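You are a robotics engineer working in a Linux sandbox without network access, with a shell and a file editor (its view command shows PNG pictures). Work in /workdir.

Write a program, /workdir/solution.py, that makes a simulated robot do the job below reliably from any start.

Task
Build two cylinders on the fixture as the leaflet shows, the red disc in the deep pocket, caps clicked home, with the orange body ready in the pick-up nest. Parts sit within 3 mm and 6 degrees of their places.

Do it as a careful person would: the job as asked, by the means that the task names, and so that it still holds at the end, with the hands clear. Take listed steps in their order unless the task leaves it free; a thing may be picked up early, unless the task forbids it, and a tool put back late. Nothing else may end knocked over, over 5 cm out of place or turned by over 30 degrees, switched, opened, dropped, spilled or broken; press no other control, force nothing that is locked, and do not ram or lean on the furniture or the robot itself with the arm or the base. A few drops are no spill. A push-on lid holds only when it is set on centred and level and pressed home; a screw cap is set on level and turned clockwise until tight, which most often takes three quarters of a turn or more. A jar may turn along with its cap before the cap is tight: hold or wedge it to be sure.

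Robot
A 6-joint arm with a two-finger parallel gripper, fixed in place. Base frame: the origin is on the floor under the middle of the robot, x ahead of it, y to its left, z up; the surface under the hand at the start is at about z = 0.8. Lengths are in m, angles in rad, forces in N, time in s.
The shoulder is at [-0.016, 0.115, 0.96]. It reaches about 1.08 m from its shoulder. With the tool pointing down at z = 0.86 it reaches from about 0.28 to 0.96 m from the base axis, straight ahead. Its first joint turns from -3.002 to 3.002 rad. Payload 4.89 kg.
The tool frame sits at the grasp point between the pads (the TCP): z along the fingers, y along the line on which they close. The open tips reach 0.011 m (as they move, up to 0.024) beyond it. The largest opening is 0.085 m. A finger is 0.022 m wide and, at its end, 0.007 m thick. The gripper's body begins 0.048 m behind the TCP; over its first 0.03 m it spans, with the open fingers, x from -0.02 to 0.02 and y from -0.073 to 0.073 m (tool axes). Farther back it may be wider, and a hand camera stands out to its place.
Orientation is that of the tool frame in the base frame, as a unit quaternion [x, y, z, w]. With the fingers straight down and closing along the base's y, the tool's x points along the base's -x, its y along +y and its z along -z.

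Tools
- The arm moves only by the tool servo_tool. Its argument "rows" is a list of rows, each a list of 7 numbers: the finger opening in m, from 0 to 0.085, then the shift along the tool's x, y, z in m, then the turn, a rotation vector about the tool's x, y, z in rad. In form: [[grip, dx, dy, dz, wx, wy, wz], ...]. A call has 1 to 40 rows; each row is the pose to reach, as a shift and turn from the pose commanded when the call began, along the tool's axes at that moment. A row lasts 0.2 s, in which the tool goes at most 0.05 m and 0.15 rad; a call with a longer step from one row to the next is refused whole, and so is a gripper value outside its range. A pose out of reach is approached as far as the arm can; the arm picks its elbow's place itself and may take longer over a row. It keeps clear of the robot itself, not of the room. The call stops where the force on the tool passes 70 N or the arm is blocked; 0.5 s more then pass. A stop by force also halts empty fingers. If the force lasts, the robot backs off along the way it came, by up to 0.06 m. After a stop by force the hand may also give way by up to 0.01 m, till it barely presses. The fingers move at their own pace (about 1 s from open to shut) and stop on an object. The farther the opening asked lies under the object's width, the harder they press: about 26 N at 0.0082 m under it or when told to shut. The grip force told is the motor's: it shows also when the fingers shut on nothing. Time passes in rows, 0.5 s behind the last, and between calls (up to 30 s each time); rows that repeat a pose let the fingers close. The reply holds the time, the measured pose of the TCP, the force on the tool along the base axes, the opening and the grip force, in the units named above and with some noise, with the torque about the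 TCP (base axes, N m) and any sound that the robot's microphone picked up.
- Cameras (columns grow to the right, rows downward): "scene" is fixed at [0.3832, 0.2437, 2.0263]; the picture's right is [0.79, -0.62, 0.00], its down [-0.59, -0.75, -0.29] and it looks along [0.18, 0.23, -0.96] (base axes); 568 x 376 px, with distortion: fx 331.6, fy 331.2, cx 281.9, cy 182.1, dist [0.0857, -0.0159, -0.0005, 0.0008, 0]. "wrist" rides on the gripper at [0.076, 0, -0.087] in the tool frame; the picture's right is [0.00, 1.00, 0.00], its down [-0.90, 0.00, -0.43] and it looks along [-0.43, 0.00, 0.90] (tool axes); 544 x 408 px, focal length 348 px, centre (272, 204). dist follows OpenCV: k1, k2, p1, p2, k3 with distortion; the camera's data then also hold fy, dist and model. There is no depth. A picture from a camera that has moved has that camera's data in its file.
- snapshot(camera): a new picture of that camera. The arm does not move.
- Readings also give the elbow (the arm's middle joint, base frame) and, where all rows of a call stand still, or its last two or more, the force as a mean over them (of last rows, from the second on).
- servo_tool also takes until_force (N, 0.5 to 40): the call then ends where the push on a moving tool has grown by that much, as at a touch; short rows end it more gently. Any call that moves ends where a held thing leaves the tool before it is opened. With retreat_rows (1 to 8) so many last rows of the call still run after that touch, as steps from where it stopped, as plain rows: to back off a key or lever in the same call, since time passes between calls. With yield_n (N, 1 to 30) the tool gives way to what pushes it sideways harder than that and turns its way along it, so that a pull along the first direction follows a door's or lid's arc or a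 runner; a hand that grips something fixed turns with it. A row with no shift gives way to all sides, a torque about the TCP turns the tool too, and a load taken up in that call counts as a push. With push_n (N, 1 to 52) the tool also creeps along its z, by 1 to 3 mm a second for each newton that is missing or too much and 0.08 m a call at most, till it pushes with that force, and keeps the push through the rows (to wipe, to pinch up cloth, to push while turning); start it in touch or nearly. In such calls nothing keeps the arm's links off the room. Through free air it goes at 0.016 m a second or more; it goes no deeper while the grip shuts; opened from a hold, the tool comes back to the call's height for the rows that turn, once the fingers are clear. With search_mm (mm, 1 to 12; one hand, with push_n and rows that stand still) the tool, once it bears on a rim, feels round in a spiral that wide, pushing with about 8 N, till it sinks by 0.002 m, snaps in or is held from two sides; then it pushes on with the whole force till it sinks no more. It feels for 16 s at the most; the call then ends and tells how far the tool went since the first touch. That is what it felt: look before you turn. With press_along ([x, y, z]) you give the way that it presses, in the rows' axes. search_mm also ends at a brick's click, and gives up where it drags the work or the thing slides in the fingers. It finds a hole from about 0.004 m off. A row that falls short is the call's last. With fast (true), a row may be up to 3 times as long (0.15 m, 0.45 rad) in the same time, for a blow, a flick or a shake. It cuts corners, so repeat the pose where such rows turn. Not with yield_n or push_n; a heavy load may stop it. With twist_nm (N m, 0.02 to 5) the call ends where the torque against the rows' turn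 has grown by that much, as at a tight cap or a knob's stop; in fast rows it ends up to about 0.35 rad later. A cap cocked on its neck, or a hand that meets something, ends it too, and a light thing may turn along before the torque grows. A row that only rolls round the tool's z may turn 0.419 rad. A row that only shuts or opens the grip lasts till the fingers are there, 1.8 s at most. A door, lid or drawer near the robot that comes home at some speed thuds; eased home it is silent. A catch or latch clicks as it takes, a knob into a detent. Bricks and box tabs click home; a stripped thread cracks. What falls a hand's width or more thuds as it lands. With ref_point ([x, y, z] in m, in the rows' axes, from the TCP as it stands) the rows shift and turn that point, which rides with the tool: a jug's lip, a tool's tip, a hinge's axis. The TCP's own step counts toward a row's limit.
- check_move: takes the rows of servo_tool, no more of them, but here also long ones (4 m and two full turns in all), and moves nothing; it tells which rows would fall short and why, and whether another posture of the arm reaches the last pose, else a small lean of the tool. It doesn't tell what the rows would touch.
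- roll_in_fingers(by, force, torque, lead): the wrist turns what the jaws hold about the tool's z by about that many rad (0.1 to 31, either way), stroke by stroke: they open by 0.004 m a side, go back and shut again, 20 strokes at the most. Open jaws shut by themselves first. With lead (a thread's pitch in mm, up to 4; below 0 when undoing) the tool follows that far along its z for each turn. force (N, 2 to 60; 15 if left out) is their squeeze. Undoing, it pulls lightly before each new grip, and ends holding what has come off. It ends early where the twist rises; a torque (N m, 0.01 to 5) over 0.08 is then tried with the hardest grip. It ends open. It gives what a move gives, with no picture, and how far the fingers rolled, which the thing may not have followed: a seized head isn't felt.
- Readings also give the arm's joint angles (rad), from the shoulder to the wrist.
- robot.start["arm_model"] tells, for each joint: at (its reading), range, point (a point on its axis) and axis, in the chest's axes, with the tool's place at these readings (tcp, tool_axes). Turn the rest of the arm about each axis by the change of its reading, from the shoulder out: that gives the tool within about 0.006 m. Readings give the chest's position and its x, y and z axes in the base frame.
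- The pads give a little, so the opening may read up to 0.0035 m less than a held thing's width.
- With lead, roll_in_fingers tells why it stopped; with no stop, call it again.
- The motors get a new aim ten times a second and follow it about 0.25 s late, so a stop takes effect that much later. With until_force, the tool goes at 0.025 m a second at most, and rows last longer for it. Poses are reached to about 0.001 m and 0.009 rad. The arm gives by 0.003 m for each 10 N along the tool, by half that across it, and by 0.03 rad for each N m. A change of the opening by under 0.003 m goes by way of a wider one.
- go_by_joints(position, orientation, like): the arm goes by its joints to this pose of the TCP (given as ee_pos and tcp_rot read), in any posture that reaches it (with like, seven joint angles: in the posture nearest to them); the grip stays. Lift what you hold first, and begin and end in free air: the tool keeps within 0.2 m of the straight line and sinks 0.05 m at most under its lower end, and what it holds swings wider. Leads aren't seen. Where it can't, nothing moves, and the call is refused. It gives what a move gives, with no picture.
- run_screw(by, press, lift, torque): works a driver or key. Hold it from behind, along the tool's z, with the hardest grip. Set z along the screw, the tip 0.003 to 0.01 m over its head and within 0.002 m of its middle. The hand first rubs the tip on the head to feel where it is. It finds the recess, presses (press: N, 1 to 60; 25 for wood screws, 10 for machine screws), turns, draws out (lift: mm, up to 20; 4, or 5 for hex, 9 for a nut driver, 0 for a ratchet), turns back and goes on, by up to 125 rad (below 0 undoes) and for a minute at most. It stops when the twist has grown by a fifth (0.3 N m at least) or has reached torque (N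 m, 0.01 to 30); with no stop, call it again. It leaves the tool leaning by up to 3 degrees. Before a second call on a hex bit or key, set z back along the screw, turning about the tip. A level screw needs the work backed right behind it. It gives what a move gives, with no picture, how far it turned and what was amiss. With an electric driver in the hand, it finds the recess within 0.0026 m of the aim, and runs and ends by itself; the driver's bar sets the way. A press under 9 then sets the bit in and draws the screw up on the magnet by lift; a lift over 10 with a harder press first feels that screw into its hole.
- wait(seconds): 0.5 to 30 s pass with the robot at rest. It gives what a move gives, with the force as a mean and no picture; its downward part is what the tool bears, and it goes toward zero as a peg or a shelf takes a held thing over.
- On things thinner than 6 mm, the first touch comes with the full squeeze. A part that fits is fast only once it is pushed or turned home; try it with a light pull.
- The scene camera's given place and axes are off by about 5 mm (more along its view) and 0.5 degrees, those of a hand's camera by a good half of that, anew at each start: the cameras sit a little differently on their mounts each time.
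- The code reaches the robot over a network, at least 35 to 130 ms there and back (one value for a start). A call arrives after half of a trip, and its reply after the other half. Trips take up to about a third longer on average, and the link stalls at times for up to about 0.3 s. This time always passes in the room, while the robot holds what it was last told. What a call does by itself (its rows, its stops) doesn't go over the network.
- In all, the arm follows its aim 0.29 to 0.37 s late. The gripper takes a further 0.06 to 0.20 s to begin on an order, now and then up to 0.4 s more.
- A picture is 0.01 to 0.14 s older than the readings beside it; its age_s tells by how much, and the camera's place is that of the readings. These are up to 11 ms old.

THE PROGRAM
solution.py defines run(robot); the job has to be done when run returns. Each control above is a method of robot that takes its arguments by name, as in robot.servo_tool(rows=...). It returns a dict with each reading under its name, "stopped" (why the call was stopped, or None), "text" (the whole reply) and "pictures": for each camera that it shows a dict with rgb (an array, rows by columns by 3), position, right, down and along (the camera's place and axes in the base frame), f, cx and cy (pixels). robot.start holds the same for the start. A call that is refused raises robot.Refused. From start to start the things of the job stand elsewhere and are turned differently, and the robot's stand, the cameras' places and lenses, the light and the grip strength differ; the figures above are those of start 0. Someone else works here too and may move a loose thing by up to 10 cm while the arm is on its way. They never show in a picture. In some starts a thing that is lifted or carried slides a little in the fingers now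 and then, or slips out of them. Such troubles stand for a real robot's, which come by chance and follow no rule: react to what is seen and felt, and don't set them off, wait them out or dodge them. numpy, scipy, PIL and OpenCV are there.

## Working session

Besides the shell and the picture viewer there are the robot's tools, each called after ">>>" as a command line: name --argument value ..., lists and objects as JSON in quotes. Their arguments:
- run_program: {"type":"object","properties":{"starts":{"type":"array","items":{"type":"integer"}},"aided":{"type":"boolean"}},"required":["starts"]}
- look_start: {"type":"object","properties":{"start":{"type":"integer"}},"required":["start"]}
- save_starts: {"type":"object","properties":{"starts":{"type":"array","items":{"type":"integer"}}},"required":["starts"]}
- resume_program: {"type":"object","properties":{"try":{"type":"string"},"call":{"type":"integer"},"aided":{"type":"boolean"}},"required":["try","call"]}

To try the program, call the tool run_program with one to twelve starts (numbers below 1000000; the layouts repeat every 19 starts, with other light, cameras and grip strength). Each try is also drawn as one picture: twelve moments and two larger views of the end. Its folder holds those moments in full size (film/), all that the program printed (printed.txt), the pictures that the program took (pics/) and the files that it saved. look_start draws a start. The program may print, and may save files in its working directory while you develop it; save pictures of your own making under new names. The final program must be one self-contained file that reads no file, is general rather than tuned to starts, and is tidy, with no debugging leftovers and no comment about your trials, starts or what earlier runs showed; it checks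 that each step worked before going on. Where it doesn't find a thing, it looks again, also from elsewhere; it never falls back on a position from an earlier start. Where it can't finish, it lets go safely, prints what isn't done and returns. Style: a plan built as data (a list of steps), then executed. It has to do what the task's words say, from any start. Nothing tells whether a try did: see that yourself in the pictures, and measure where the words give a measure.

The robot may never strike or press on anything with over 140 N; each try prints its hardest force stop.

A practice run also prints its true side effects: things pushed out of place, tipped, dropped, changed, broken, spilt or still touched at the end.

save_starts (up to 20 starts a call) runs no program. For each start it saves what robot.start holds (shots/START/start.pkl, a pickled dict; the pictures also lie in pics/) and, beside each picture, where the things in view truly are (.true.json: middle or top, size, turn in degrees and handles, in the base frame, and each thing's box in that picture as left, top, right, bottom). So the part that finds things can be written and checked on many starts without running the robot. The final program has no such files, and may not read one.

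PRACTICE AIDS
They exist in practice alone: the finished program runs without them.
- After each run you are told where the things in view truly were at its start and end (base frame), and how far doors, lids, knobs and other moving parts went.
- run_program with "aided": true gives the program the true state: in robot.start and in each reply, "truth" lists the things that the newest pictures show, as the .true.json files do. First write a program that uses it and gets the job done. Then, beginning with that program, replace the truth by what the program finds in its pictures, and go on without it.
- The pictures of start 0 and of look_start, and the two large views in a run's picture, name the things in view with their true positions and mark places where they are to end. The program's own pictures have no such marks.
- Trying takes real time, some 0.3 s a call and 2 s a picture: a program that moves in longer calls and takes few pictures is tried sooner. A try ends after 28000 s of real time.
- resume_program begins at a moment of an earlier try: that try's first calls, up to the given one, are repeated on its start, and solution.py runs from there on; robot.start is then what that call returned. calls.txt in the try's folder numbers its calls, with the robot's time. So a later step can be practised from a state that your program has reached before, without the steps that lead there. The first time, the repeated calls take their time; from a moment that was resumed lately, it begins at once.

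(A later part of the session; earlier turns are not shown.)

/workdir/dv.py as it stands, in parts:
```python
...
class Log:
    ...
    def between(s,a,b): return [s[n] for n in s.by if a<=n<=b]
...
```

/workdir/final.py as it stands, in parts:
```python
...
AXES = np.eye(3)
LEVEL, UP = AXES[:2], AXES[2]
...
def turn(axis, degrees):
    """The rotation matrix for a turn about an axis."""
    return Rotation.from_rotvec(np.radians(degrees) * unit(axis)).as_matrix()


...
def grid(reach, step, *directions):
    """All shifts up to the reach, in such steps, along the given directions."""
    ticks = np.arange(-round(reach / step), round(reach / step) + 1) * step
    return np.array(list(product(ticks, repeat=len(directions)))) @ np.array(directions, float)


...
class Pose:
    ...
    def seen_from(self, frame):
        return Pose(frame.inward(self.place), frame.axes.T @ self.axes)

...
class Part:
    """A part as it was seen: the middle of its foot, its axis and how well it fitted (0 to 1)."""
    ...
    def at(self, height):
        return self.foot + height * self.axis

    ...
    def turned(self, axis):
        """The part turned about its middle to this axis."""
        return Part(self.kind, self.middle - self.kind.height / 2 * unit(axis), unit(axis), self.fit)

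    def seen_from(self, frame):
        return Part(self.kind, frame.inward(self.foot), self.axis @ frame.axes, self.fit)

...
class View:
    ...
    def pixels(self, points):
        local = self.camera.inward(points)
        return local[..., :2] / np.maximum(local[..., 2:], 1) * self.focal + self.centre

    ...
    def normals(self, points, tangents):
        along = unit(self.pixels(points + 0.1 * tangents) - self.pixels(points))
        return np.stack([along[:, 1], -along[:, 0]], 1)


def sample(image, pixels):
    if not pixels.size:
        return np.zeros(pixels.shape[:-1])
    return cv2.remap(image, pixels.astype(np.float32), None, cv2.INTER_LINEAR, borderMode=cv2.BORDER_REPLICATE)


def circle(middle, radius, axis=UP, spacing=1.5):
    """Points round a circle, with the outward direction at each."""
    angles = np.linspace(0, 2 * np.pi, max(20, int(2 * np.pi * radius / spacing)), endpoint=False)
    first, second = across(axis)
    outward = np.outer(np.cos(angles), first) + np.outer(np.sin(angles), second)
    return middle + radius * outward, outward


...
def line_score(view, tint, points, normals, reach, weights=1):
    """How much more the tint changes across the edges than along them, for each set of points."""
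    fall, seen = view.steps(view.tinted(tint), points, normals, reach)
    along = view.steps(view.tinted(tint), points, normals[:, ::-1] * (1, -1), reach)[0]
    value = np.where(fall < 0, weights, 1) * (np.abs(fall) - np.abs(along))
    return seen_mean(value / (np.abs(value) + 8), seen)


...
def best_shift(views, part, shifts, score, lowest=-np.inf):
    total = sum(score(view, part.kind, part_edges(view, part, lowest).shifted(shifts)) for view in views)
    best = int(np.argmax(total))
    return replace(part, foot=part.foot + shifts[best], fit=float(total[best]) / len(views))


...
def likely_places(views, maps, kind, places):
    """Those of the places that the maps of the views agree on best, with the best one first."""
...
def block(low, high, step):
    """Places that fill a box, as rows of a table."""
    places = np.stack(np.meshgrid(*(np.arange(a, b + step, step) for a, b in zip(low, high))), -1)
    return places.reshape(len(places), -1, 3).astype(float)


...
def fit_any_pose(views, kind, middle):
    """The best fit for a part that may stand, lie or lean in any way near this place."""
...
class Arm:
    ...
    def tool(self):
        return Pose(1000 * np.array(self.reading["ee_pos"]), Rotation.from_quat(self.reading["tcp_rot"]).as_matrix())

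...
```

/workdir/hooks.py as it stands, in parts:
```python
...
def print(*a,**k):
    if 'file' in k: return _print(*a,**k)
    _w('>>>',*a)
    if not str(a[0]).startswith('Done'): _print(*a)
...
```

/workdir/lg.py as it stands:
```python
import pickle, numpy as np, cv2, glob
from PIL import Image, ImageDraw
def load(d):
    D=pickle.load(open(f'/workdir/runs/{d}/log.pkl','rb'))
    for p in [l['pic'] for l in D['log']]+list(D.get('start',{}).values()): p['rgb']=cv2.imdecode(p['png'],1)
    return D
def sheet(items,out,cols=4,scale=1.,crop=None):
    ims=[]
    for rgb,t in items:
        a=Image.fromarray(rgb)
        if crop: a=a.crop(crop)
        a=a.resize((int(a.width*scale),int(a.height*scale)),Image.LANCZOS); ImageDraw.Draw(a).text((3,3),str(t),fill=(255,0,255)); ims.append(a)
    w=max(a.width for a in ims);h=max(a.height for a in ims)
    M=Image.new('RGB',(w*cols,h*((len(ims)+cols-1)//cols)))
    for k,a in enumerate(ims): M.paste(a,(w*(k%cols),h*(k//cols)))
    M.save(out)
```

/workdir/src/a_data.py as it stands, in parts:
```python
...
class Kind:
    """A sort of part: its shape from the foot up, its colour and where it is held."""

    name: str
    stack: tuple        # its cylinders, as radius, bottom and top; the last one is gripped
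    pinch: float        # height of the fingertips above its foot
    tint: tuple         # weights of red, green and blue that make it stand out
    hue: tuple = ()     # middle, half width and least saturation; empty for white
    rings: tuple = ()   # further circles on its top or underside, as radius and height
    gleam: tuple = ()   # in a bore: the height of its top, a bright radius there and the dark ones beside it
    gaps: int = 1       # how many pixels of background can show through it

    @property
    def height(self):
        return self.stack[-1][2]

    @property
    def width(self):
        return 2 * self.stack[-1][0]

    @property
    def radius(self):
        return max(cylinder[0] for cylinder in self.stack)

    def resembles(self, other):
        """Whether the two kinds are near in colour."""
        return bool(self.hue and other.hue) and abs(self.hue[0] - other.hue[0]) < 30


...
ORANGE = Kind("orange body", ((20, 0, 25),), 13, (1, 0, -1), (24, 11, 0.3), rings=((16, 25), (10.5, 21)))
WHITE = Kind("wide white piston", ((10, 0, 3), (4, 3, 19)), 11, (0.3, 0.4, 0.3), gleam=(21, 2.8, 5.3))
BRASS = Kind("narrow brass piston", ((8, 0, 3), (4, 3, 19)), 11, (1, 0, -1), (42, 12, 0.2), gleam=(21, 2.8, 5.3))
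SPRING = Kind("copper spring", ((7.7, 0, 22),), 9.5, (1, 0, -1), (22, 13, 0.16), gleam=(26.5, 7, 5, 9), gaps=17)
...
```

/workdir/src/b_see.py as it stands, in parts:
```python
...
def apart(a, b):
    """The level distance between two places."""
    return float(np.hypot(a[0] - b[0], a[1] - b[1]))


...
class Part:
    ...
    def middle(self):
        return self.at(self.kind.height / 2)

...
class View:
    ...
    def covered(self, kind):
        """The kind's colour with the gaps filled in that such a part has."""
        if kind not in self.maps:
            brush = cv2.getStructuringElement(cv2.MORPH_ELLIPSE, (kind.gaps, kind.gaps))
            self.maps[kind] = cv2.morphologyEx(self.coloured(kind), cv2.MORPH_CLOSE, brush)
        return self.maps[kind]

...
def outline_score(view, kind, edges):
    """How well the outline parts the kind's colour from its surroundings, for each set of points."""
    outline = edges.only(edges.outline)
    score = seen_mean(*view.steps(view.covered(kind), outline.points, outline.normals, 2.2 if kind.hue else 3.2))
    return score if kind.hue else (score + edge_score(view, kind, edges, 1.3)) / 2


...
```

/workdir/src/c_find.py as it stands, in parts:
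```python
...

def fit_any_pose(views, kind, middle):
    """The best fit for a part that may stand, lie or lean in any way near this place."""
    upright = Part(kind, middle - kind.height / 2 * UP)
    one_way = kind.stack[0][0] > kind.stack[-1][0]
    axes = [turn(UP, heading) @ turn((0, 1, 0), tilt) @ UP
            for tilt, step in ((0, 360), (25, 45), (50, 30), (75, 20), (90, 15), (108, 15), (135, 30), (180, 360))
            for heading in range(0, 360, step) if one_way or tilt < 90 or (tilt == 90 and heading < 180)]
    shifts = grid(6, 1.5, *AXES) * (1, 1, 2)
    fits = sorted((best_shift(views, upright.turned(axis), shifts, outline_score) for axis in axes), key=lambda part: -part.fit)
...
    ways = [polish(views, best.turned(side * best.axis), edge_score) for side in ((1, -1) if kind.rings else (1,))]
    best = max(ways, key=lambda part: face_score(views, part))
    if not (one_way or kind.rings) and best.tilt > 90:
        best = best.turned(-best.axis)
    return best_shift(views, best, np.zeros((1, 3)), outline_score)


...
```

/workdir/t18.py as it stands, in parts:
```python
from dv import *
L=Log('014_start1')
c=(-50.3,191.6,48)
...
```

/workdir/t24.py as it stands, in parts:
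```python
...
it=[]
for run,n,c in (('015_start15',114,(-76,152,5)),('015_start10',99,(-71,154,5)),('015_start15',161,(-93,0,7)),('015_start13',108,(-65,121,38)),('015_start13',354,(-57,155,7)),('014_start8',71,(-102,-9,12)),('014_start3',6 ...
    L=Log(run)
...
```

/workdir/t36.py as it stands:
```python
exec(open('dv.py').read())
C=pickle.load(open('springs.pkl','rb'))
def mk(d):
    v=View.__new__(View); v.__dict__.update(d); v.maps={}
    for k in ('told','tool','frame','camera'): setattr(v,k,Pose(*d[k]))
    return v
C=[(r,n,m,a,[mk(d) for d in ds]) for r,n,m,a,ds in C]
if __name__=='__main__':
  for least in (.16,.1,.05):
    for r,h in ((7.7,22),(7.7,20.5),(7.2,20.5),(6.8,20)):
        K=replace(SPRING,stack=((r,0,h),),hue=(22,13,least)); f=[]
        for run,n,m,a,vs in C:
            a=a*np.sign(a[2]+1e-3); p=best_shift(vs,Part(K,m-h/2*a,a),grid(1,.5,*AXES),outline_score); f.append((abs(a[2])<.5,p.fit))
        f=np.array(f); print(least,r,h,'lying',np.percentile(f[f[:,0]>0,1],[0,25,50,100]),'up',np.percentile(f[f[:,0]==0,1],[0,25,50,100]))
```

```bash
cd /workdir && python - <<'E'
p='src/a_data.py'; s=open(p).read()
s=s.replace("    gaps: int = 1  ","    blur: float = 2.2   # how many pixels the border of its colour may be off its outline\n    gaps: int = 1  ")
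s=s.replace("(0.3, 0.4, 0.3), gleam=(21, 2.8, 5.3))","(0.3, 0.4, 0.3), gleam=(21, 2.8, 5.3), blur=3.2)")
open(p,'w').write(s)
p='src/b_see.py'; s=open(p).read()
s=s.replace("2.2 if kind.hue else 3.2","kind.blur")
open(p,'w').write(s)
E
cat > t37.py <<'E'
__name__='x'
exec(open('t36.py').read())
from multiprocessing import Pool
import multiprocessing as mp
cv2.setNumThreads(1)
def one(K,c,edge):
    run,n,m,a,vs=c; rng=np.random.default_rng(n); place=m+rng.uniform(-1,1,3)*(8,8,12)
    q=(likely_places(vs,[v.covered(K) for v in vs],K,block(place-20,place+20,2)) or [place])[0]
    p=fit_any_pose(vs,K,q)
    return abs(a[2])<.5,p.fit,apart(p.middle,m),p.middle[2]-m[2],np.degrees(np.arccos(min(abs(p.axis@a),1)))
S=eval(sys.argv[1])
for least,r,h,blur,edge in S:
    K=replace(SPRING,stack=((r,0,h),),hue=(22,13,least),blur=blur)
    _p=globals().get('_p',polish)
    polish=_p if edge else (lambda v,p,s,**k: p if s is edge_score else _p(v,p,s))
    R=np.array([one(K,c,edge) for c in [c for c in C if abs(c[3][2])<.5]+[c for c in C if abs(c[3][2])>.5][::3]])
    for name,X in (('lying',R[R[:,0]>0]),('up',R[R[:,0]==0])):
        print((least,r,h,blur,edge),name,'fit',np.percentile(X[:,1],[0,25,50]),'xy',np.percentile(X[:,2],[50,90,100]).round(1),'z',np.percentile(X[:,3],[0,50,100]).round(1),'ang',np.percentile(X[:,4],[50,90,100]).round(),flush=True)
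E
(python t37.py "[(.08,7.7,20.5,3.2,1),(.08,7.7,20.5,3.2,0),(.08,7.7,20.5,2.2,0)]" > a.txt & python t37.py "[(.05,7.7,20.5,3.2,0),(.08,7.4,20.5,3.2,0),(.12,7.7,20.5,4,0)]" > b.txt; wait); cat a.txt b.txt
```

```text
(0.08, 7.7, 20.5, 3.2, 1) lying fit [0.51 0.69 0.73] xy [0.4 0.9 0.9] z [-2.9 -0.3  0.5] ang [ 3. 51. 70.]
(0.08, 7.7, 20.5, 3.2, 1) up fit [0.98 1.   1.  ] xy [0.5 0.9 0.9] z [0.2 0.4 1.2] ang [0. 2. 2.]
(0.08, 7.7, 20.5, 3.2, 0) lying fit [0.6  0.74 0.81] xy [0.7 1.1 1.2] z [-6.1 -0.8  1.6] ang [11. 57. 63.]
(0.08, 7.7, 20.5, 3.2, 0) up fit [0.99 1.   1.  ] xy [0.6 0.9 1.4] z [-2.5  0.4  1.3] ang [0. 2. 3.]
(0.08, 7.7, 20.5, 2.2, 0) lying fit [0.46 0.59 0.65] xy [0.6 1.7 3.1] z [-9.6 -0.4  0.7] ang [ 6. 74. 90.]
(0.08, 7.7, 20.5, 2.2, 0) up fit [0.97 0.98 0.99] xy [0.6 0.9 1.1] z [-1.  -0.   0.6] ang [0. 1. 1.]
(0.05, 7.7, 20.5, 3.2, 0) lying fit [0.64 0.82 0.85] xy [0.6 1.1 1.1] z [-3.1 -0.2  1. ] ang [11. 19. 57.]
(0.05, 7.7, 20.5, 3.2, 0) up fit [1. 1. 1.] xy [0.6 0.9 1.1] z [-1.5  0.4  1.7] ang [1. 2. 5.]
(0.08, 7.4, 20.5, 3.2, 0) lying fit [0.64 0.78 0.86] xy [0.6 1.1 1.2] z [-4.4 -0.6  2.2] ang [12. 38. 58.]
(0.08, 7.4, 20.5, 3.2, 0) up fit [0.99 1.   1.  ] xy [0.5 1.1 1.1] z [-0.4  0.1  1.3] ang [1. 2. 2.]
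(0.12, 7.7, 20.5, 4, 0) lying fit [0.62 0.74 0.8 ] xy [0.7 1.  1.5] z [-7.7 -1.   1.2] ang [15. 60. 84.]
(0.12, 7.7, 20.5, 4, 0) up fit [0.99 1.   1.  ] xy [1.2 1.5 1.8] z [-3.  -0.6  1.7] ang [0. 3. 5.]
```

```bash
cd /workdir && cat > t38.py <<'E'
__name__='x'
exec(open('t36.py').read())
cv2.setNumThreads(1)
def coil_score(views,part):
    rings=[circle(part.at(h),part.kind.radius-.7,part.axis) for h in range(2,20,2)]
    points,outward=(np.concatenate(c) for c in zip(*rings))
    return np.mean([line_score(v,part.kind.tint,points[None],v.normals(points,np.cross(part.axis,outward)),1)[0] for v in views])
K=replace(SPRING,stack=((7.7,0,20.5),),hue=(22,13,.07),blur=3.2)
axes=[turn(UP,h)@turn((0,1,0),t)@UP for t,s in ((0,360),(25,45),(50,30),(75,20),(90,15)) for h in range(0,360,s) if t<90 or h<180]
out=[]
for run,n,m,a,vs in [c for c in C if abs(c[3][2])<.5]+[c for c in C if abs(c[3][2])>.5][::3]:
    up=Part(K,m-10.25*UP)
    F=[best_shift(vs,up.turned(x),grid(3,1.5,*AXES)*(1,1,2),outline_score) for x in axes]
    f=np.array([p.fit for p in F]); c=np.array([coil_score(vs,p) for p in F]); ang=np.degrees(np.arccos(np.abs(np.array(axes)@a).clip(0,1)))
    r=[round(ang[np.argmax(f+w*c)]) for w in (0,.5,1,2,100)]
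    q=polish(vs,F[np.argmax(f+c)],edge_score,(6,3,1.5))
    print(run[2:],n,'lying' if abs(a[2])<.5 else 'up',r,'coil %.2f..%.2f'%(c.min(),c.max()),'polished',round(np.degrees(np.arccos(min(abs(q.axis@a),1)))),(q.middle-m).round(1))
E
python t38.py
```

```text
5_start11 146 lying [0, 0, 0, 0, 18] coil -0.14..0.24 polished 2 [-0.8 -0.6 -1.5]
7_start21 495 lying [1, 1, 1, 1, 1] coil -0.14..0.24 polished 3 [ 0.2 -0.2 -0.7]
7_start21 597 lying [5, 5, 5, 5, 5] coil -0.11..0.23 polished 6 [-0.4 -0.4 -1.5]
7_start21 673 lying [0, 0, 0, 0, 0] coil -0.16..0.22 polished 2 [ 0.2 -0.7 -0.7]
7_start21 755 lying [0, 0, 0, 0, 0] coil -0.13..0.22 polished 2 [ 0.2 -0.8 -1.1]
7_start21 831 lying [0, 0, 0, 0, 18] coil -0.14..0.20 polished 0 [-0.2 -0.9 -0.7]
7_start23 98 lying [5, 5, 5, 18, 18] coil -0.15..0.23 polished 3 [ 0.2 -0.8  0. ]
7_start23 187 lying [1, 1, 1, 1, 1] coil -0.17..0.27 polished 2 [ 0.2 -0.2 -0.4]
7_start23 634 lying [5, 5, 5, 5, 5] coil -0.13..0.24 polished 4 [ 0.4 -0.6 -1.5]
7_start24 98 lying [5, 5, 5, 5, 5] coil -0.11..0.24 polished 5 [-0.2  0.   0.2]
7_start24 1004 lying [1, 1, 1, 1, 1] coil -0.18..0.26 polished 8 [-0.2  0.6  0. ]
7_start24 1113 lying [90, 16, 5, 5, 5] coil -0.14..0.21 polished 6 [0.  0.  0.4]
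7_start24 1259 lying [90, 90, 5, 5, 5] coil -0.10..0.22 polished 2 [-0.4  0.8 -0.2]
7_start24 1474 lying [65, 40, 16, 16, 16] coil -0.13..0.20 polished 2 [0.  0.  0.2]
7_start25 781 lying [0, 0, 0, 0, 0] coil -0.14..0.20 polished 2 [ 0.4  0.  -0.2]
7_start25 859 lying [41, 7, 7, 7, 19] coil -0.19..0.27 polished 2 [-0.2 -0.2  0.6]
7_start25 1034 lying [0, 0, 0, 0, 0] coil -0.13..0.24 polished 2 [-0.4  0.2 -0.2]
7_start25 1096 lying [16, 16, 5, 5, 5] coil -0.17..0.26 polished 5 [-0.2 -0.2 -0.2]
7_start25 1178 lying [16, 16, 5, 5, 5] coil -0.17..0.25 polished 5 [0. 0. 0.]
7_start25 1261 lying [0, 0, 0, 0, 0] coil -0.17..0.25 polished 0 [-0.2  0.   0.2]
7_start25 1350 lying [16, 16, 16, 16, 16] coil -0.18..0.25 polished 5 [-0.4  0.2  0.2]
5_start10 397 up [0, 0, 0, 0, 25] coil 0.01..0.26 polished 0 [0.4 0.2 0.4]
5_start15 358 up [0, 0, 0, 0, 25] coil -0.01..0.27 polished 0 [-0.2  0.   0.6]
7_start20 123 up [0, 0, 0, 0, 25] coil -0.02..0.35 polished 1 [ 0.  -0.6  0.2]
7_start20 213 up [0, 0, 0, 0, 25] coil 0.01..0.29 polished 0 [ 0.4 -0.4  0.4]
7_start20 547 up [0, 0, 0, 0, 25] coil -0.01..0.29 polished 0 [-0.2  0.   0.2]
7_start21 174 up [0, 0, 0, 0, 25] coil -0.02..0.29 polished 1 [-0.4 -0.6  0.2]
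7_start22 162 up [0, 0, 0, 0, 25] coil 0.00..0.24 polished 1 [-0.2  0.2  1.1]
7_start23 278 up [0, 0, 0, 0, 25] coil 0.00..0.31 polished 0 [0.4 0.  0.2]
7_start23 601 up [0, 0, 0, 0, 25] coil -0.01..0.34 polished 1 [ 0.2 -0.9  0. ]
7_start25 159 up [0, 0, 0, 0, 25] coil -0.01..0.30 polished 0 [-0.9 -0.4  1.1]
```

```bash
cd /workdir && python - <<'E'
p='src/a_data.py'; s=open(p).read()
s=s.replace('''((7.7, 0, 22),), 9.5, (1, 0, -1), (22, 13, 0.16), gleam=(26.5, 7, 5, 9), gaps=17)''','''((7.7, 0, 20.5),), 9.5, (1, 0, -1), (22, 13, 0.08), gleam=(26, 7, 5, 9), blur=3.2, gaps=17)''')
open(p,'w').write(s)
p='src/c_find.py'; s=open(p).read()
s=s.replace('''def fit_any_pose(views, kind, middle):
    """The best fit for a part that may stand, lie or lean in any way near this place."""
''','''def coil_score(views, part):
    """How well the lines within a part's outline run round its axis, as the coils of a spring do."""
    rings = [circle(part.at(height), part.kind.radius - 0.7, part.axis) for height in np.arange(2, part.kind.height, 2)]
    points, outward = (np.concatenate(column) for column in zip(*rings))
    tangents = np.cross(part.axis, outward)
    return np.mean([line_score(view, part.kind.tint, points[None], view.normals(points, tangents), 1) for view in views])


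def fit_any_pose(views, kind, middle):
    """The best fit for a part that may stand, lie or lean in any way near this place."""
    def merit(part):
        return part.fit + (1.5 * coil_score(views, part) if kind is SPRING else 0)

''')
s=s.replace('''for axis in axes), key=lambda part: -part.fit)
    best = max((polish(views, part, outline_score) for part in fits[:4]), key=lambda part: part.fit)
''','''for axis in axes), key=merit)[-4:]
    best = max(fits + [polish(views, part, outline_score) for part in fits], key=merit)
''')
open(p,'w').write(s)
E
sed -i 's/^    K=replace(SPRING.*/    K=SPRING/' t37.py; python t37.py "[(0,0,0,0,1)]"
grep -B6 "out of reach" runs/017_start24/trace.txt | sed 's/  */ /g' | cut -c1-170; awk '$1>=235 && $1<=380' runs/017_start25/trace.txt | grep "plan_grasp\|reach_down/lower" | sed 's/  */ /g'| cut -c1-130 | head -20; grep plan_grasp runs/017_start25/trace.txt | sed -n 14,20p
```

```text
(0, 0, 0, 0, 1) lying fit [0.48 0.69 0.73] xy [0.4 0.8 1. ] z [-1.5 -0.1  0.6] ang [3. 5. 7.]
(0, 0, 0, 0, 1) up fit [0.98 1.   1.  ] xy [0.5 0.9 0.9] z [0.3 0.4 1.2] ang [0. 1. 1.]
879 DROP at [-48.8 161.3 95.2] None
879 >>> Trouble: DROP narrow brass piston at [-48.8 161.3 95.2].
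881 travel/_go/go t 1531.1 [-10.8 189.3 124.7] [ 6.7 -0.4] F [-0.6 -0.7 -0.6] w 85.3 
882 travel/_go/go t 1532.2 [ -8.9 189.2 124.3] [ 3.4 -0.1] F [ 0.7 -0.2 0.1] w 85.3 
883 travel/_go/go t 1533.1 [ -8. 188.2 124.6] [ 2.4 -0.1] F [ 0.1 -0.2 -0.8] w 85.3 
884 travel/_go/go t 1534.1 [ -7.3 188.7 124.8] [ 1.3 -0.1] F [-0.1 0.4 0.5] w 85.3 
884 >>> Trouble: a pose is out of reach.
--
1032 >>> Trouble: the copper spring wasn't found.
1033 travel/_go/go t 1840.3 [ 16.6 162.7 124.1] [27.7 -0.2] F [ 0. -0.7 0.7] w 84.9 
1034 travel/_go/go t 1841.8 [ -3.8 187.8 123.5] [ 3.7 -0.3] F [-0.2 0.1 1.7] w 84.9 
1035 travel/_go/go t 1842.7 [ -4.1 187.2 123.7] [ 2.1 -0.3] F [ 0.3 -0.1 0.8] w 84.9 
1036 travel/_go/go t 1843.5 [ -4.5 187.9 123.7] [ 1.6 -0.3] F [-0.2 0.3 0.4] w 84.9 
1037 travel/_go/go t 1844.4 [ -5.6 187.8 123.7] [ 1.1 -0.3] F [ 1.1 0. -0.4] w 84.9 
1037 >>> Trouble: a pose is out of reach.
237 plan_grasp -> <grasp [ 9.3 99.3 25.3] [90. 0.] op 34 w 22 sure False cost 26.2> 
245 reach_down/lower/shift t 451.2 [ 9.5 98.9 58.2] [90.3 0. ] F [-0.4 0.2 -0.2] w 34.6 stopped in row 16: the force o 
247 reach_down/lower/shift t 453.8 [ 9.5 99.1 58.1] [90.3 0. ] F [-0.4 -0.3 0.8] w 34.6 stopped in row 4: the force on 
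254 reach_down/lower/shift t 462.7 [ 9.8 100. 58. ] [90.4 0. ] F [ 0.3 -0.3 -0.5] w 34.6 stopped in row 3: the force on 
257 reach_down/lower/shift t 466.7 [ 9.5 98.9 58.1] [90.4 0. ] F [-0.4 -0.7 0.5] w 34.6 stopped in row 4: the force on 
264 reach_down/lower/shift t 475.7 [ 9.4 100.6 58.1] [90.3 0. ] F [ 0.8 -0.7 0.2] w 34.6 stopped in row 4: the force on 
271 reach_down/lower/shift t 484.8 [ 9.4 98.4 57.9] [90.3 -0. ] F [-0.1 0.6 -0.5] w 34.6 stopped in row 4: the force on 
299 plan_grasp -> <grasp [ 9.3 99.4 25.3] [90. 0.] op 34 w 22 sure False cost 26.2> 
304 reach_down/lower/shift t 544.3 [ 9.5 99.7 58.2] [90.4 0.1] F [ 0.2 -0.1 0.8] w 34.5 stopped in row 15: the force o 
311 reach_down/lower/shift t 553.4 [ 9. 98.6 57.9] [90.4 0. ] F [-0.9 1. 0.5] w 34.5 stopped in row 4: the force on 
318 reach_down/lower/shift t 562.2 [ 9.7 100.3 58.1] [90.4 0.1] F [-0.7 0.3 -0.1] w 34.5 stopped in row 3: the force on 
323 reach_down/lower/shift t 568.7 [ 8.8 98.4 58. ] [90.4 0.1] F [-0.8 0.1 0.8] w 34.5 stopped in row 4: the force on 
330 reach_down/lower/shift t 577.6 [ 9.8 100.1 58.1] [90.4 0.1] F [ 0.2 -0.4 0.6] w 34.5 stopped in row 3: the force on 
337 reach_down/lower/shift t 586.7 [ 9. 98.4 58. ] [90.4 0.1] F [0.4 0.5 0.9] w 34.5 stopped in row 4: the force on 
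365 plan_grasp -> <grasp [ 9.2 99.1 25.3] [90. 0.] op 34 w 22 sure False cost 26.2> 
373 reach_down/lower/shift t 650.9 [ 9.3 98.8 58. ] [90.3 0. ] F [ 0.1 -0.5 0. ] w 33.9 stopped in row 16: the force o 
380 reach_down/lower/shift t 659.8 [ 9.6 99.8 58.1] [90.3 0.1] F [-0.7 0.7 -0.1] w 33.9 stopped in row 3: the force on 
634     plan_grasp -> <grasp [ 9.3 99.3 25.3] [90.  0.] op 34 w 22 sure False cost 26.2> 
699     plan_grasp -> <grasp [ 9.4 99.2 25.2] [90.  0.] op 34 w 22 sure False cost 26.2> 
750     plan_grasp -> <grasp [130.8  -1.8  40.6] [0. 0.] op 27 w 15 sure True cost -3.0> 
821     plan_grasp -> <grasp [-66.5  37.5  32.8] [-75.   0.] op 28 w 15 sure True cost -0.8> 
993     plan_grasp -> <grasp [  19.3 -140.7   25.3] [15.  0.] op 29 w 15 sure True cost -3.0> 
1074     plan_grasp -> <grasp [ -91.9 -115.1   25.3] [-60.   0.] op 30 w 15 sure True cost -3.0> 
1157     plan_grasp -> <grasp [ -54.5 -111.7   25.3] [0. 0.] op 28 w 15 sure True cost -3.0> 
```

```bash
cd /workdir && grep -h "pick/lower\|reach_down/lower" runs/01[5-7]*/trace.txt | python -c "
import sys,re
R=[]
for l in sys.stdin:
    m=re.search(r'\[(.*?)\] \[(.*?)\].* w ([\d.]+) (stop)?',l); p=[float(x) for x in m[1].split()]; a=float(m[2].split()[0])
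    if 24<p[1]<112: R.append((round(p[1],1),round(p[0]),round(p[2]),round(a),round(float(m[3])),'X' if m[4] else 'ok'))
print(' '.join(str(r).replace(' ','').replace(chr(39),'') for r in sorted(R)))"
cat > t39.py <<'E'
exec(open('dv.py').read())
it=[]
for run in ('014_start1','014_start7','017_start25'):
    L=Log(run)
    for v in L.between(0,60):
        if v.tool is None or 'survey' not in v.tag: continue
        t=v.tool.seen_from(L.frame)
        if apart(t.place,(-30,90))<5 or apart(t.place,(-80,90))<5:
            # rectify at z=35 and z=0
            X,Y=np.meshgrid(np.arange(-130,40,.4),np.arange(10,175,.4))
            row=[]
            for z in (35,0):
                im=sample(v.raw,v.pixels(np.stack([X,Y,X*0+z],-1)))
                for y in range(20,171,10): cv2.line(im,(0,int((y-10)/.4)),(18,int((y-10)/.4)),(255,0,255)); cv2.putText(im,str(y),(20,int((y-10)/.4)+4),0,.35,(255,0,255))
                row.append(im)
                if z==35:
                    prof=im[:,175:225].mean((1,2)); g=np.abs(np.gradient(prof)); ys=Y[:,0]
                    print(run,v.n,[round(ys[(ys>a)&(ys<b)][np.argmax(g[(ys>a)&(ys<b)])],1) for a,b in ((105,114),(139,146))])
            it.append(np.hstack(row))
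cv2.imwrite('o.png',np.vstack(it[:2])[...,::-1])
E
python t39.py
```

```text
(24.2,-52,46,0,24,ok) (24.3,-70,33,73,22,ok) (25.1,-75,32,-85,33,ok) (27.3,-78,33,-85,32,ok) (30.0,-74,32,-85,33,ok) (30.3,-74,33,-85,32,ok) (30.9,-53,32,-75,32,ok) (34.1,-50,25,90,28,ok) (35.0,-78,25,90,32,ok) (35.8,-50,25,90,29,ok) (36.1,-60,32,-30,27,ok) (36.3,-48,33,0,27,ok) (36.7,-50,26,90,28,ok) (37.2,-66,33,-75,28,ok) (39.4,-64,31,-15,52,ok) (43.0,-49,31,-75,52,ok) (45.0,-73,32,-85,32,ok) (46.5,-86,32,88,27,X) (46.9,-90,32,90,29,X) (47.0,-89,32,90,28,X) (47.5,-89,32,90,29,X) (47.5,-89,32,90,29,X) (47.5,-86,32,88,27,X) (47.7,-90,32,90,28,X) (47.8,-86,32,88,27,X) (48.0,-89,32,90,28,X) (48.0,-89,32,90,28,X) (48.1,-84,32,90,31,X) (48.1,-84,32,90,31,X) (48.7,-91,32,90,29,X) (48.7,-90,32,90,29,X) (48.7,-86,32,88,27,X) (48.8,-84,32,90,31,X) (48.9,-84,32,90,31,X) (49.0,-90,32,90,28,X) (49.0,-84,32,90,31,X) (49.2,-89,32,90,28,X) (49.5,-87,32,88,27,X) (49.6,-86,32,88,27,X) (49.7,-89,32,90,29,X) (49.9,-84,32,90,31,X) (63.2,-74,35,0,28,ok) (63.8,-74,34,0,27,ok) (64.2,-61,31,90,36,X) (66.3,-61,33,-30,32,ok) (67.0,-72,33,-75,32,ok) (69.9,-50,34,0,27,ok) (71.1,-49,41,-45,55,ok) (76.8,-50,32,-60,52,ok) (81.4,-78,34,90,32,X) (82.0,-78,34,90,32,X) (89.6,-75,36,-60,19,ok) (90.8,-73,33,-84,27,ok) (91.3,-75,36,90,24,ok) (94.2,-87,41,90,28,X) (94.2,-86,41,90,28,X) (94.3,-87,42,90,29,X) (94.3,-86,41,90,28,X) (94.4,-86,41,90,29,X) (94.5,-87,42,90,29,X) (94.5,-86,41,90,29,X) (94.5,-86,41,90,29,X) (94.6,-86,40,90,29,X) (94.7,-87,42,90,29,X) (94.9,-86,41,90,29,X) (94.9,-86,41,90,29,X) (94.9,-76,32,90,32,X) (95.0,-87,41,90,28,X) (95.1,-87,41,90,29,X) (95.1,-86,41,90,29,X) (95.1,-84,36,90,18,ok) (95.2,-87,41,90,29,X) (95.2,-87,42,90,29,X) (95.2,-76,30,90,32,ok) (95.4,-86,40,90,28,X) (95.5,-75,33,90,32,ok) (95.6,-87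,42,90,29,X) (95.8,-87,41,90,28,X) (95.8,-87,42,90,29,X) (95.8,-87,48,90,28,ok) (95.8,-86,40,90,29,X) (95.8,-77,31,90,30,ok) (95.8,-73,30,90,32,ok) (95.9,-46,33,90,28,ok) (96.0,-76,32,90,33,X) (96.1,-86,41,90,28,X) (96.3,-87,42,90,29,X) (96.3,-86,41,90,29,X) (96.3,-86,41,90,29,X) (96.4,-87,41,90,29,X) (96.5,-87,42,90,29,X) (96.5,-87,42,90,29,X) (96.6,-87,42,90,29,X) (96.6,-86,40,90,29,X) (96.7,-86,41,90,29,X) (96.9,-86,42,90,29,X) (97.0,-86,41,90,29,X) (97.2,-86,40,90,28,X) (97.4,-87,42,90,29,X) (97.5,-75,34,90,27,ok) (97.6,-53,27,90,22,ok) (98.2,9,58,90,34,X) (98.4,9,58,90,34,X) (98.4,9,58,90,34,X) (98.4,9,58,90,34,X) (98.4,9,58,90,34,X) (98.4,9,58,90,34,X) (98.4,9,58,90,35,X) (98.4,10,58,90,35,X) (98.5,9,58,90,34,X) (98.5,9,58,90,34,X) (98.5,9,58,90,35,X) (98.5,10,58,90,35,X) (98.6,9,58,90,34,X) (98.6,9,58,90,35,X) (98.6,10,58,90,35,X) (98.6,10,58,90,35,X) (98.7,10,58,90,34,X) (98.8,9,58,90,34,X) (98.8,10,58,90,35,X) (98.9,9,58,90,35,X) (98.9,10,58,90,35,X) (98.9,10,58,90,35,X) (98.9,10,58,90,35,X) (99.1,9,58,90,34,X) (99.1,9,58,90,35,X) (99.1,10,58,90,35,X) (99.2,9,58,90,34,X) (99.3,10,58,90,35,X) (99.5,10,58,90,34,X) (99.5,10,58,90,34,X) (99.5,10,58,90,35,X) (99.5,10,58,90,35,X) (99.5,10,58,90,35,X) (99.6,10,58,90,34,X) (99.7,10,58,90,34,X) (99.8,10,58,90,34,X) (99.8,10,58,90,34,X) (100.0,9,58,90,35,X) (100.0,10,58,90,35,X) (100.1,9,58,90,34,X) (100.1,9,58,90,35,X) (100.1,10,58,90,34,X) (100.1,10,58,90,34,X) (100.2,10,58,90,34,X) (100.3,10,58,90,34,X) (100.6,9,58,90,35,X) (100.6,10,58,90,35,X) (100.8,10,58,90,34,X)
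014_start1 29 [np.float64(110.0), np.float64(142.0)]
014_start1 39 [np.float64(109.6), np.float64(142.4)]
014_start7 29 [np.float64(109.2), np.float64(141.2)]
017_start25 29 [np.float64(109.6), np.float64(141.6)]
017_start25 39 [np.float64(109.6), np.float64(141.6)]
```

View /workdir/o.png

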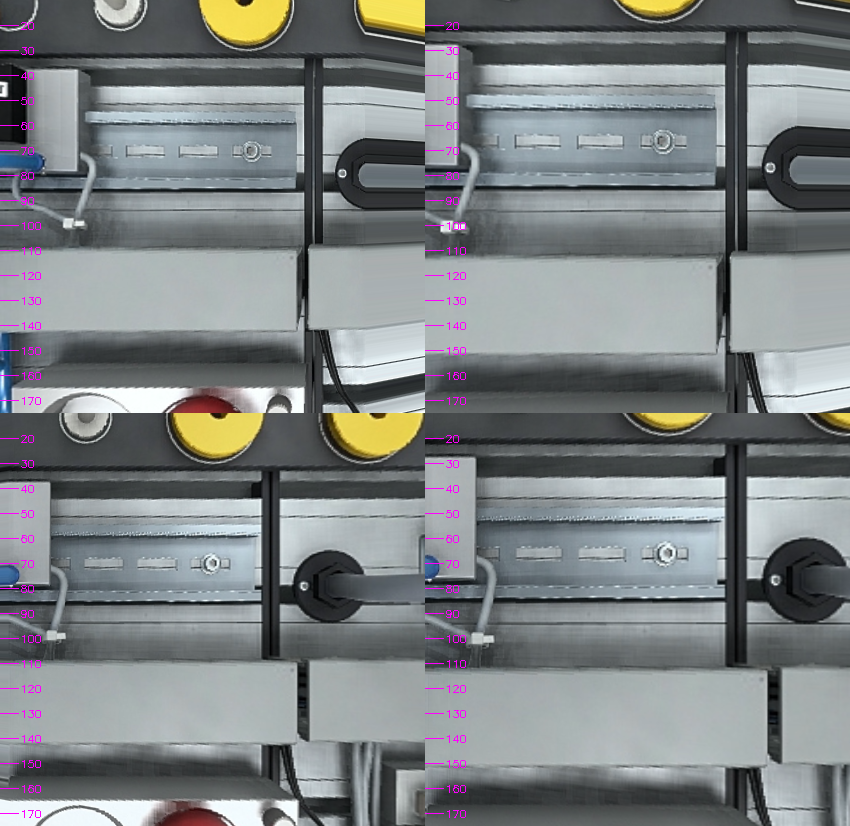

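```bash
cd /workdir; wc -l src/*.py; cat mk.sh; cat src/a_data.py
```

```text
  153 src/a_data.py
  362 src/b_see.py
  190 src/c_find.py
  134 src/d_arm.py
  113 src/e_grasp.py
  432 src/f_job.py
 1384 total
#!/bin/bash
# mk.sh [dev [extra.py]]
cd /workdir; cat src/*.py > final.py
if [ "$1" = dev ]; then cat final.py hooks.py $2 > solution.py; else cp final.py solution.py; fi
python -m py_compile solution.py && wc -l final.py
"""Builds two practice cylinders on the fixture and puts the orange body in the pick-up nest.

Lengths are in mm and angles in degrees. Unless said otherwise, places are given in the station's
frame: x along the parts rail from the green body to the orange one, y from the rail toward the
fixture, z up from the table. That frame is found anew from the pictures at every start.
"""

from dataclasses import dataclass, field, replace
from functools import cached_property
from itertools import combinations, product

import cv2
import numpy as np
from scipy.optimize import least_squares
from scipy.spatial.transform import Rotation

AXES = np.eye(3)
LEVEL, UP = AXES[:2], AXES[2]


# ---------------------------------------------------------------- the parts and the station

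@dataclass(frozen=True)
class Kind:
    """A sort of part: its shape from the foot up, its colour and where it is held."""

    name: str
    stack: tuple        # its cylinders, as radius, bottom and top; the last one is gripped
    pinch: float        # height of the fingertips above its foot
    tint: tuple         # weights of red, green and blue that make it stand out
    hue: tuple = ()     # middle, half width and least saturation; empty for white
    rings: tuple = ()   # further circles on its top or underside, as radius and height
    gleam: tuple = ()   # in a bore: the height of its top, a bright radius there and the dark ones beside it
    blur: float = 2.2   # how many pixels the border of its colour may be off its outline
    gaps: int = 1       # how many pixels of background can show through it

    @property
    def height(self):
        return self.stack[-1][2]

    @property
    def width(self):
        return 2 * self.stack[-1][0]

    @property
    def radius(self):
        return max(cylinder[0] for cylinder in self.stack)

    def resembles(self, other):
        """Whether the two kinds are near in colour."""
        return bool(self.hue and other.hue) and abs(self.hue[0] - other.hue[0]) < 30


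RED = Kind("red disc", ((20, 0, 25),), 18, (1, -1, 0), (-1, 11, 0.27), rings=((16, 25), (10.5, 21)))
GREEN = Kind("green body", ((20, 0, 25),), 12, (-1, 1, 0), (133, 24, 0.2), rings=((16, 25), (8.5, 21)))
ORANGE = Kind("orange body", ((20, 0, 25),), 13, (1, 0, -1), (24, 11, 0.3), rings=((16, 25), (10.5, 21)))
WHITE = Kind("wide white piston", ((10, 0, 3), (4, 3, 19)), 11, (0.3, 0.4, 0.3), gleam=(21, 2.8, 5.3), blur=3.2)
BRASS = Kind("narrow brass piston", ((8, 0, 3), (4, 3, 19)), 11, (1, 0, -1), (42, 12, 0.2), gleam=(21, 2.8, 5.3))
SPRING = Kind("copper spring", ((7.7, 0, 20.5),), 9.5, (1, 0, -1), (22, 13, 0.08), gleam=(26, 7, 5, 9), blur=3.2, gaps=17)
CAP = Kind("yellow cap", ((15.7, 0, 4), (20, 4, 9)), 4.5, (0, 1, -1), (49, 11, 0.27), rings=((4.1, 9), (4.1, 0), (14.2, 0)))
RECESS = 4


@dataclass(frozen=True)
class Site:
    """A place for a body: the middle of its floor, the height of its rim and the hand's yaw there."""

    name: str
    floor: tuple
    rim: float
    yaw: float = 0


DEEP = Site("deep pocket", (-98.2, 191.8, 14), 30)
SHALLOW = Site("shallow pocket", (-50.5, 191.7, 27), 30)
NEST = Site("pick-up nest", (-222.5, 209.6, 29.4), 38.3, -45)


@dataclass(frozen=True)
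class Step:
    action: str
    kind: Kind
    home: tuple     # where the station's layout has the part, which is where the looking begins
    site: Site

    def __str__(self):
        return f"{self.kind.name} to the {self.site.name}"


PLAN = [
    Step("seat", RED, SHALLOW.floor, DEEP),
    Step("insert", WHITE, (-93, 0, 7), DEEP),
    Step("insert", SPRING, (-143, 0, 7), DEEP),
    Step("close", CAP, (-35, 0, 7), DEEP),
    Step("seat", GREEN, (-201, 0, 7), SHALLOW),
    Step("insert", BRASS, (93, 0, 7), SHALLOW),
    Step("insert", SPRING, (143, 0, 7), SHALLOW),
    Step("close", CAP, (35, 0, 7), SHALLOW),
    Step("seat", ORANGE, (201, 0, 7), NEST),
]
LANDMARKS = [step for step in PLAN if step.action != "insert"]

# Edges seen from above: lines, circles (x, y, radius) and their height.
FIXTURE_OUTLINE = ([[(-129, 166.3), (-8.2, 166.3), (-8.2, 217.6), (-129, 217.6), (-129, 166.3)]], [(-98.2, 191.9, 23.3)], 30)
NEST_OUTLINE = ([[(-237, 186.7), (-215, 170.4), (-183.4, 213.3), (-205, 229.3)],
                 [(-243, 197), (-231, 188.1), (-209, 187.4), (-198.4, 202.6), (-204.9, 223.4), (-217, 232.3)]], [], 38.3)

# What the hand has to keep clear of: x from, x to, y from, y to, top.
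HARDWARE = {
    "parts rail": (-235, 235, -23, 23, 7),
    "left mounting rail, front": (-450, -14, 47, 52, 7.5),
    "left mounting rail, back": (-450, -14, 77, 82, 7.5),
    "right mounting rail": (62, 450, 47, 82, 7.5),
    "valve plate": (-193, -112, 31, 78, 16),
    "valves": (-180, -130, 34, 72, 30),
    "left terminals": (-310, -215, 36, 110, 32),
    "left plug and cable": (-400, -275, 45, 92, 82),
    "right terminals": (85, 182, 35, 110, 32),
    "right plug": (92, 115, 45, 92, 55),
    "cable gland": (5, 37, 58, 90, 8),
    "duct": (-450, 450, 110, 142.5, 35),
    "fixture": (-129, -8, 165.5, 218, 30),
    "pin": (-23, -11, 170, 181, 38),
    "nest": (-255, -183, 170, 245, 38),
    "slide": (-330, -255, 215, 320, 90),
    "upper slide": (-450, -330, 270, 450, 220),
    "sensor": (-110, -25, 250, 295, 62),
    "ejector": (45, 110, 158, 220, 50),
    "magazine": (100, 220, 158, 270, 130),
    "spring tube": (120, 156, 182, 218, 330),
    "left trays": (-700, -470, -60, 300, 50),
    "right trays": (440, 700, -60, 300, 50),
}
SOLIDS = ("parts rail", "duct", "fixture")
LEADS = {
    "valve lead": (-135, -104, 72, 100, 22),
    "cable": (13, 115, 66, 88, 82),
    "hoses": (-185, -130, 68, 160, 72),
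    "hoses by the fixture": (-152, -132, 143, 225, 15),
}
GATE = (-75, -45)           # the stretch of x where the duct is crossed, between the hoses and the cable
BARE_TABLE = (-60, -115)    # where a part is stood up again
TRAVEL_HEIGHT = 125
TABLE_HEIGHT = 800          # roughly, in the robot's base frame

# Poses of the hand for pictures: place, yaw and pitch.
OVERVIEW = ((0, 20, 260), 90)
SURVEY = [
    OVERVIEW, ((170, -40, 240), 90), ((60, 0, 190), 0), ((0, -20, 130), 0), ((-70, 0, 125), 0, 25), ((-170, -40, 240), 90),
    ((-60, 0, 190), 180), ((70, 0, 125), 180, 25), ((-45, -10, 125), 180), ((0, 50, 125), 90), ((-55, 120, 140), 90),
    ((-80, 90, 140), 180), ((-70, 185, 140), 90), ((-205, 185, 140), 90), ((-205, 185, 140), 0), ((-60, 175, 140), 0),
    ((-30, 90, 140), 0), ((-55, 70, 140), -70),
]
```

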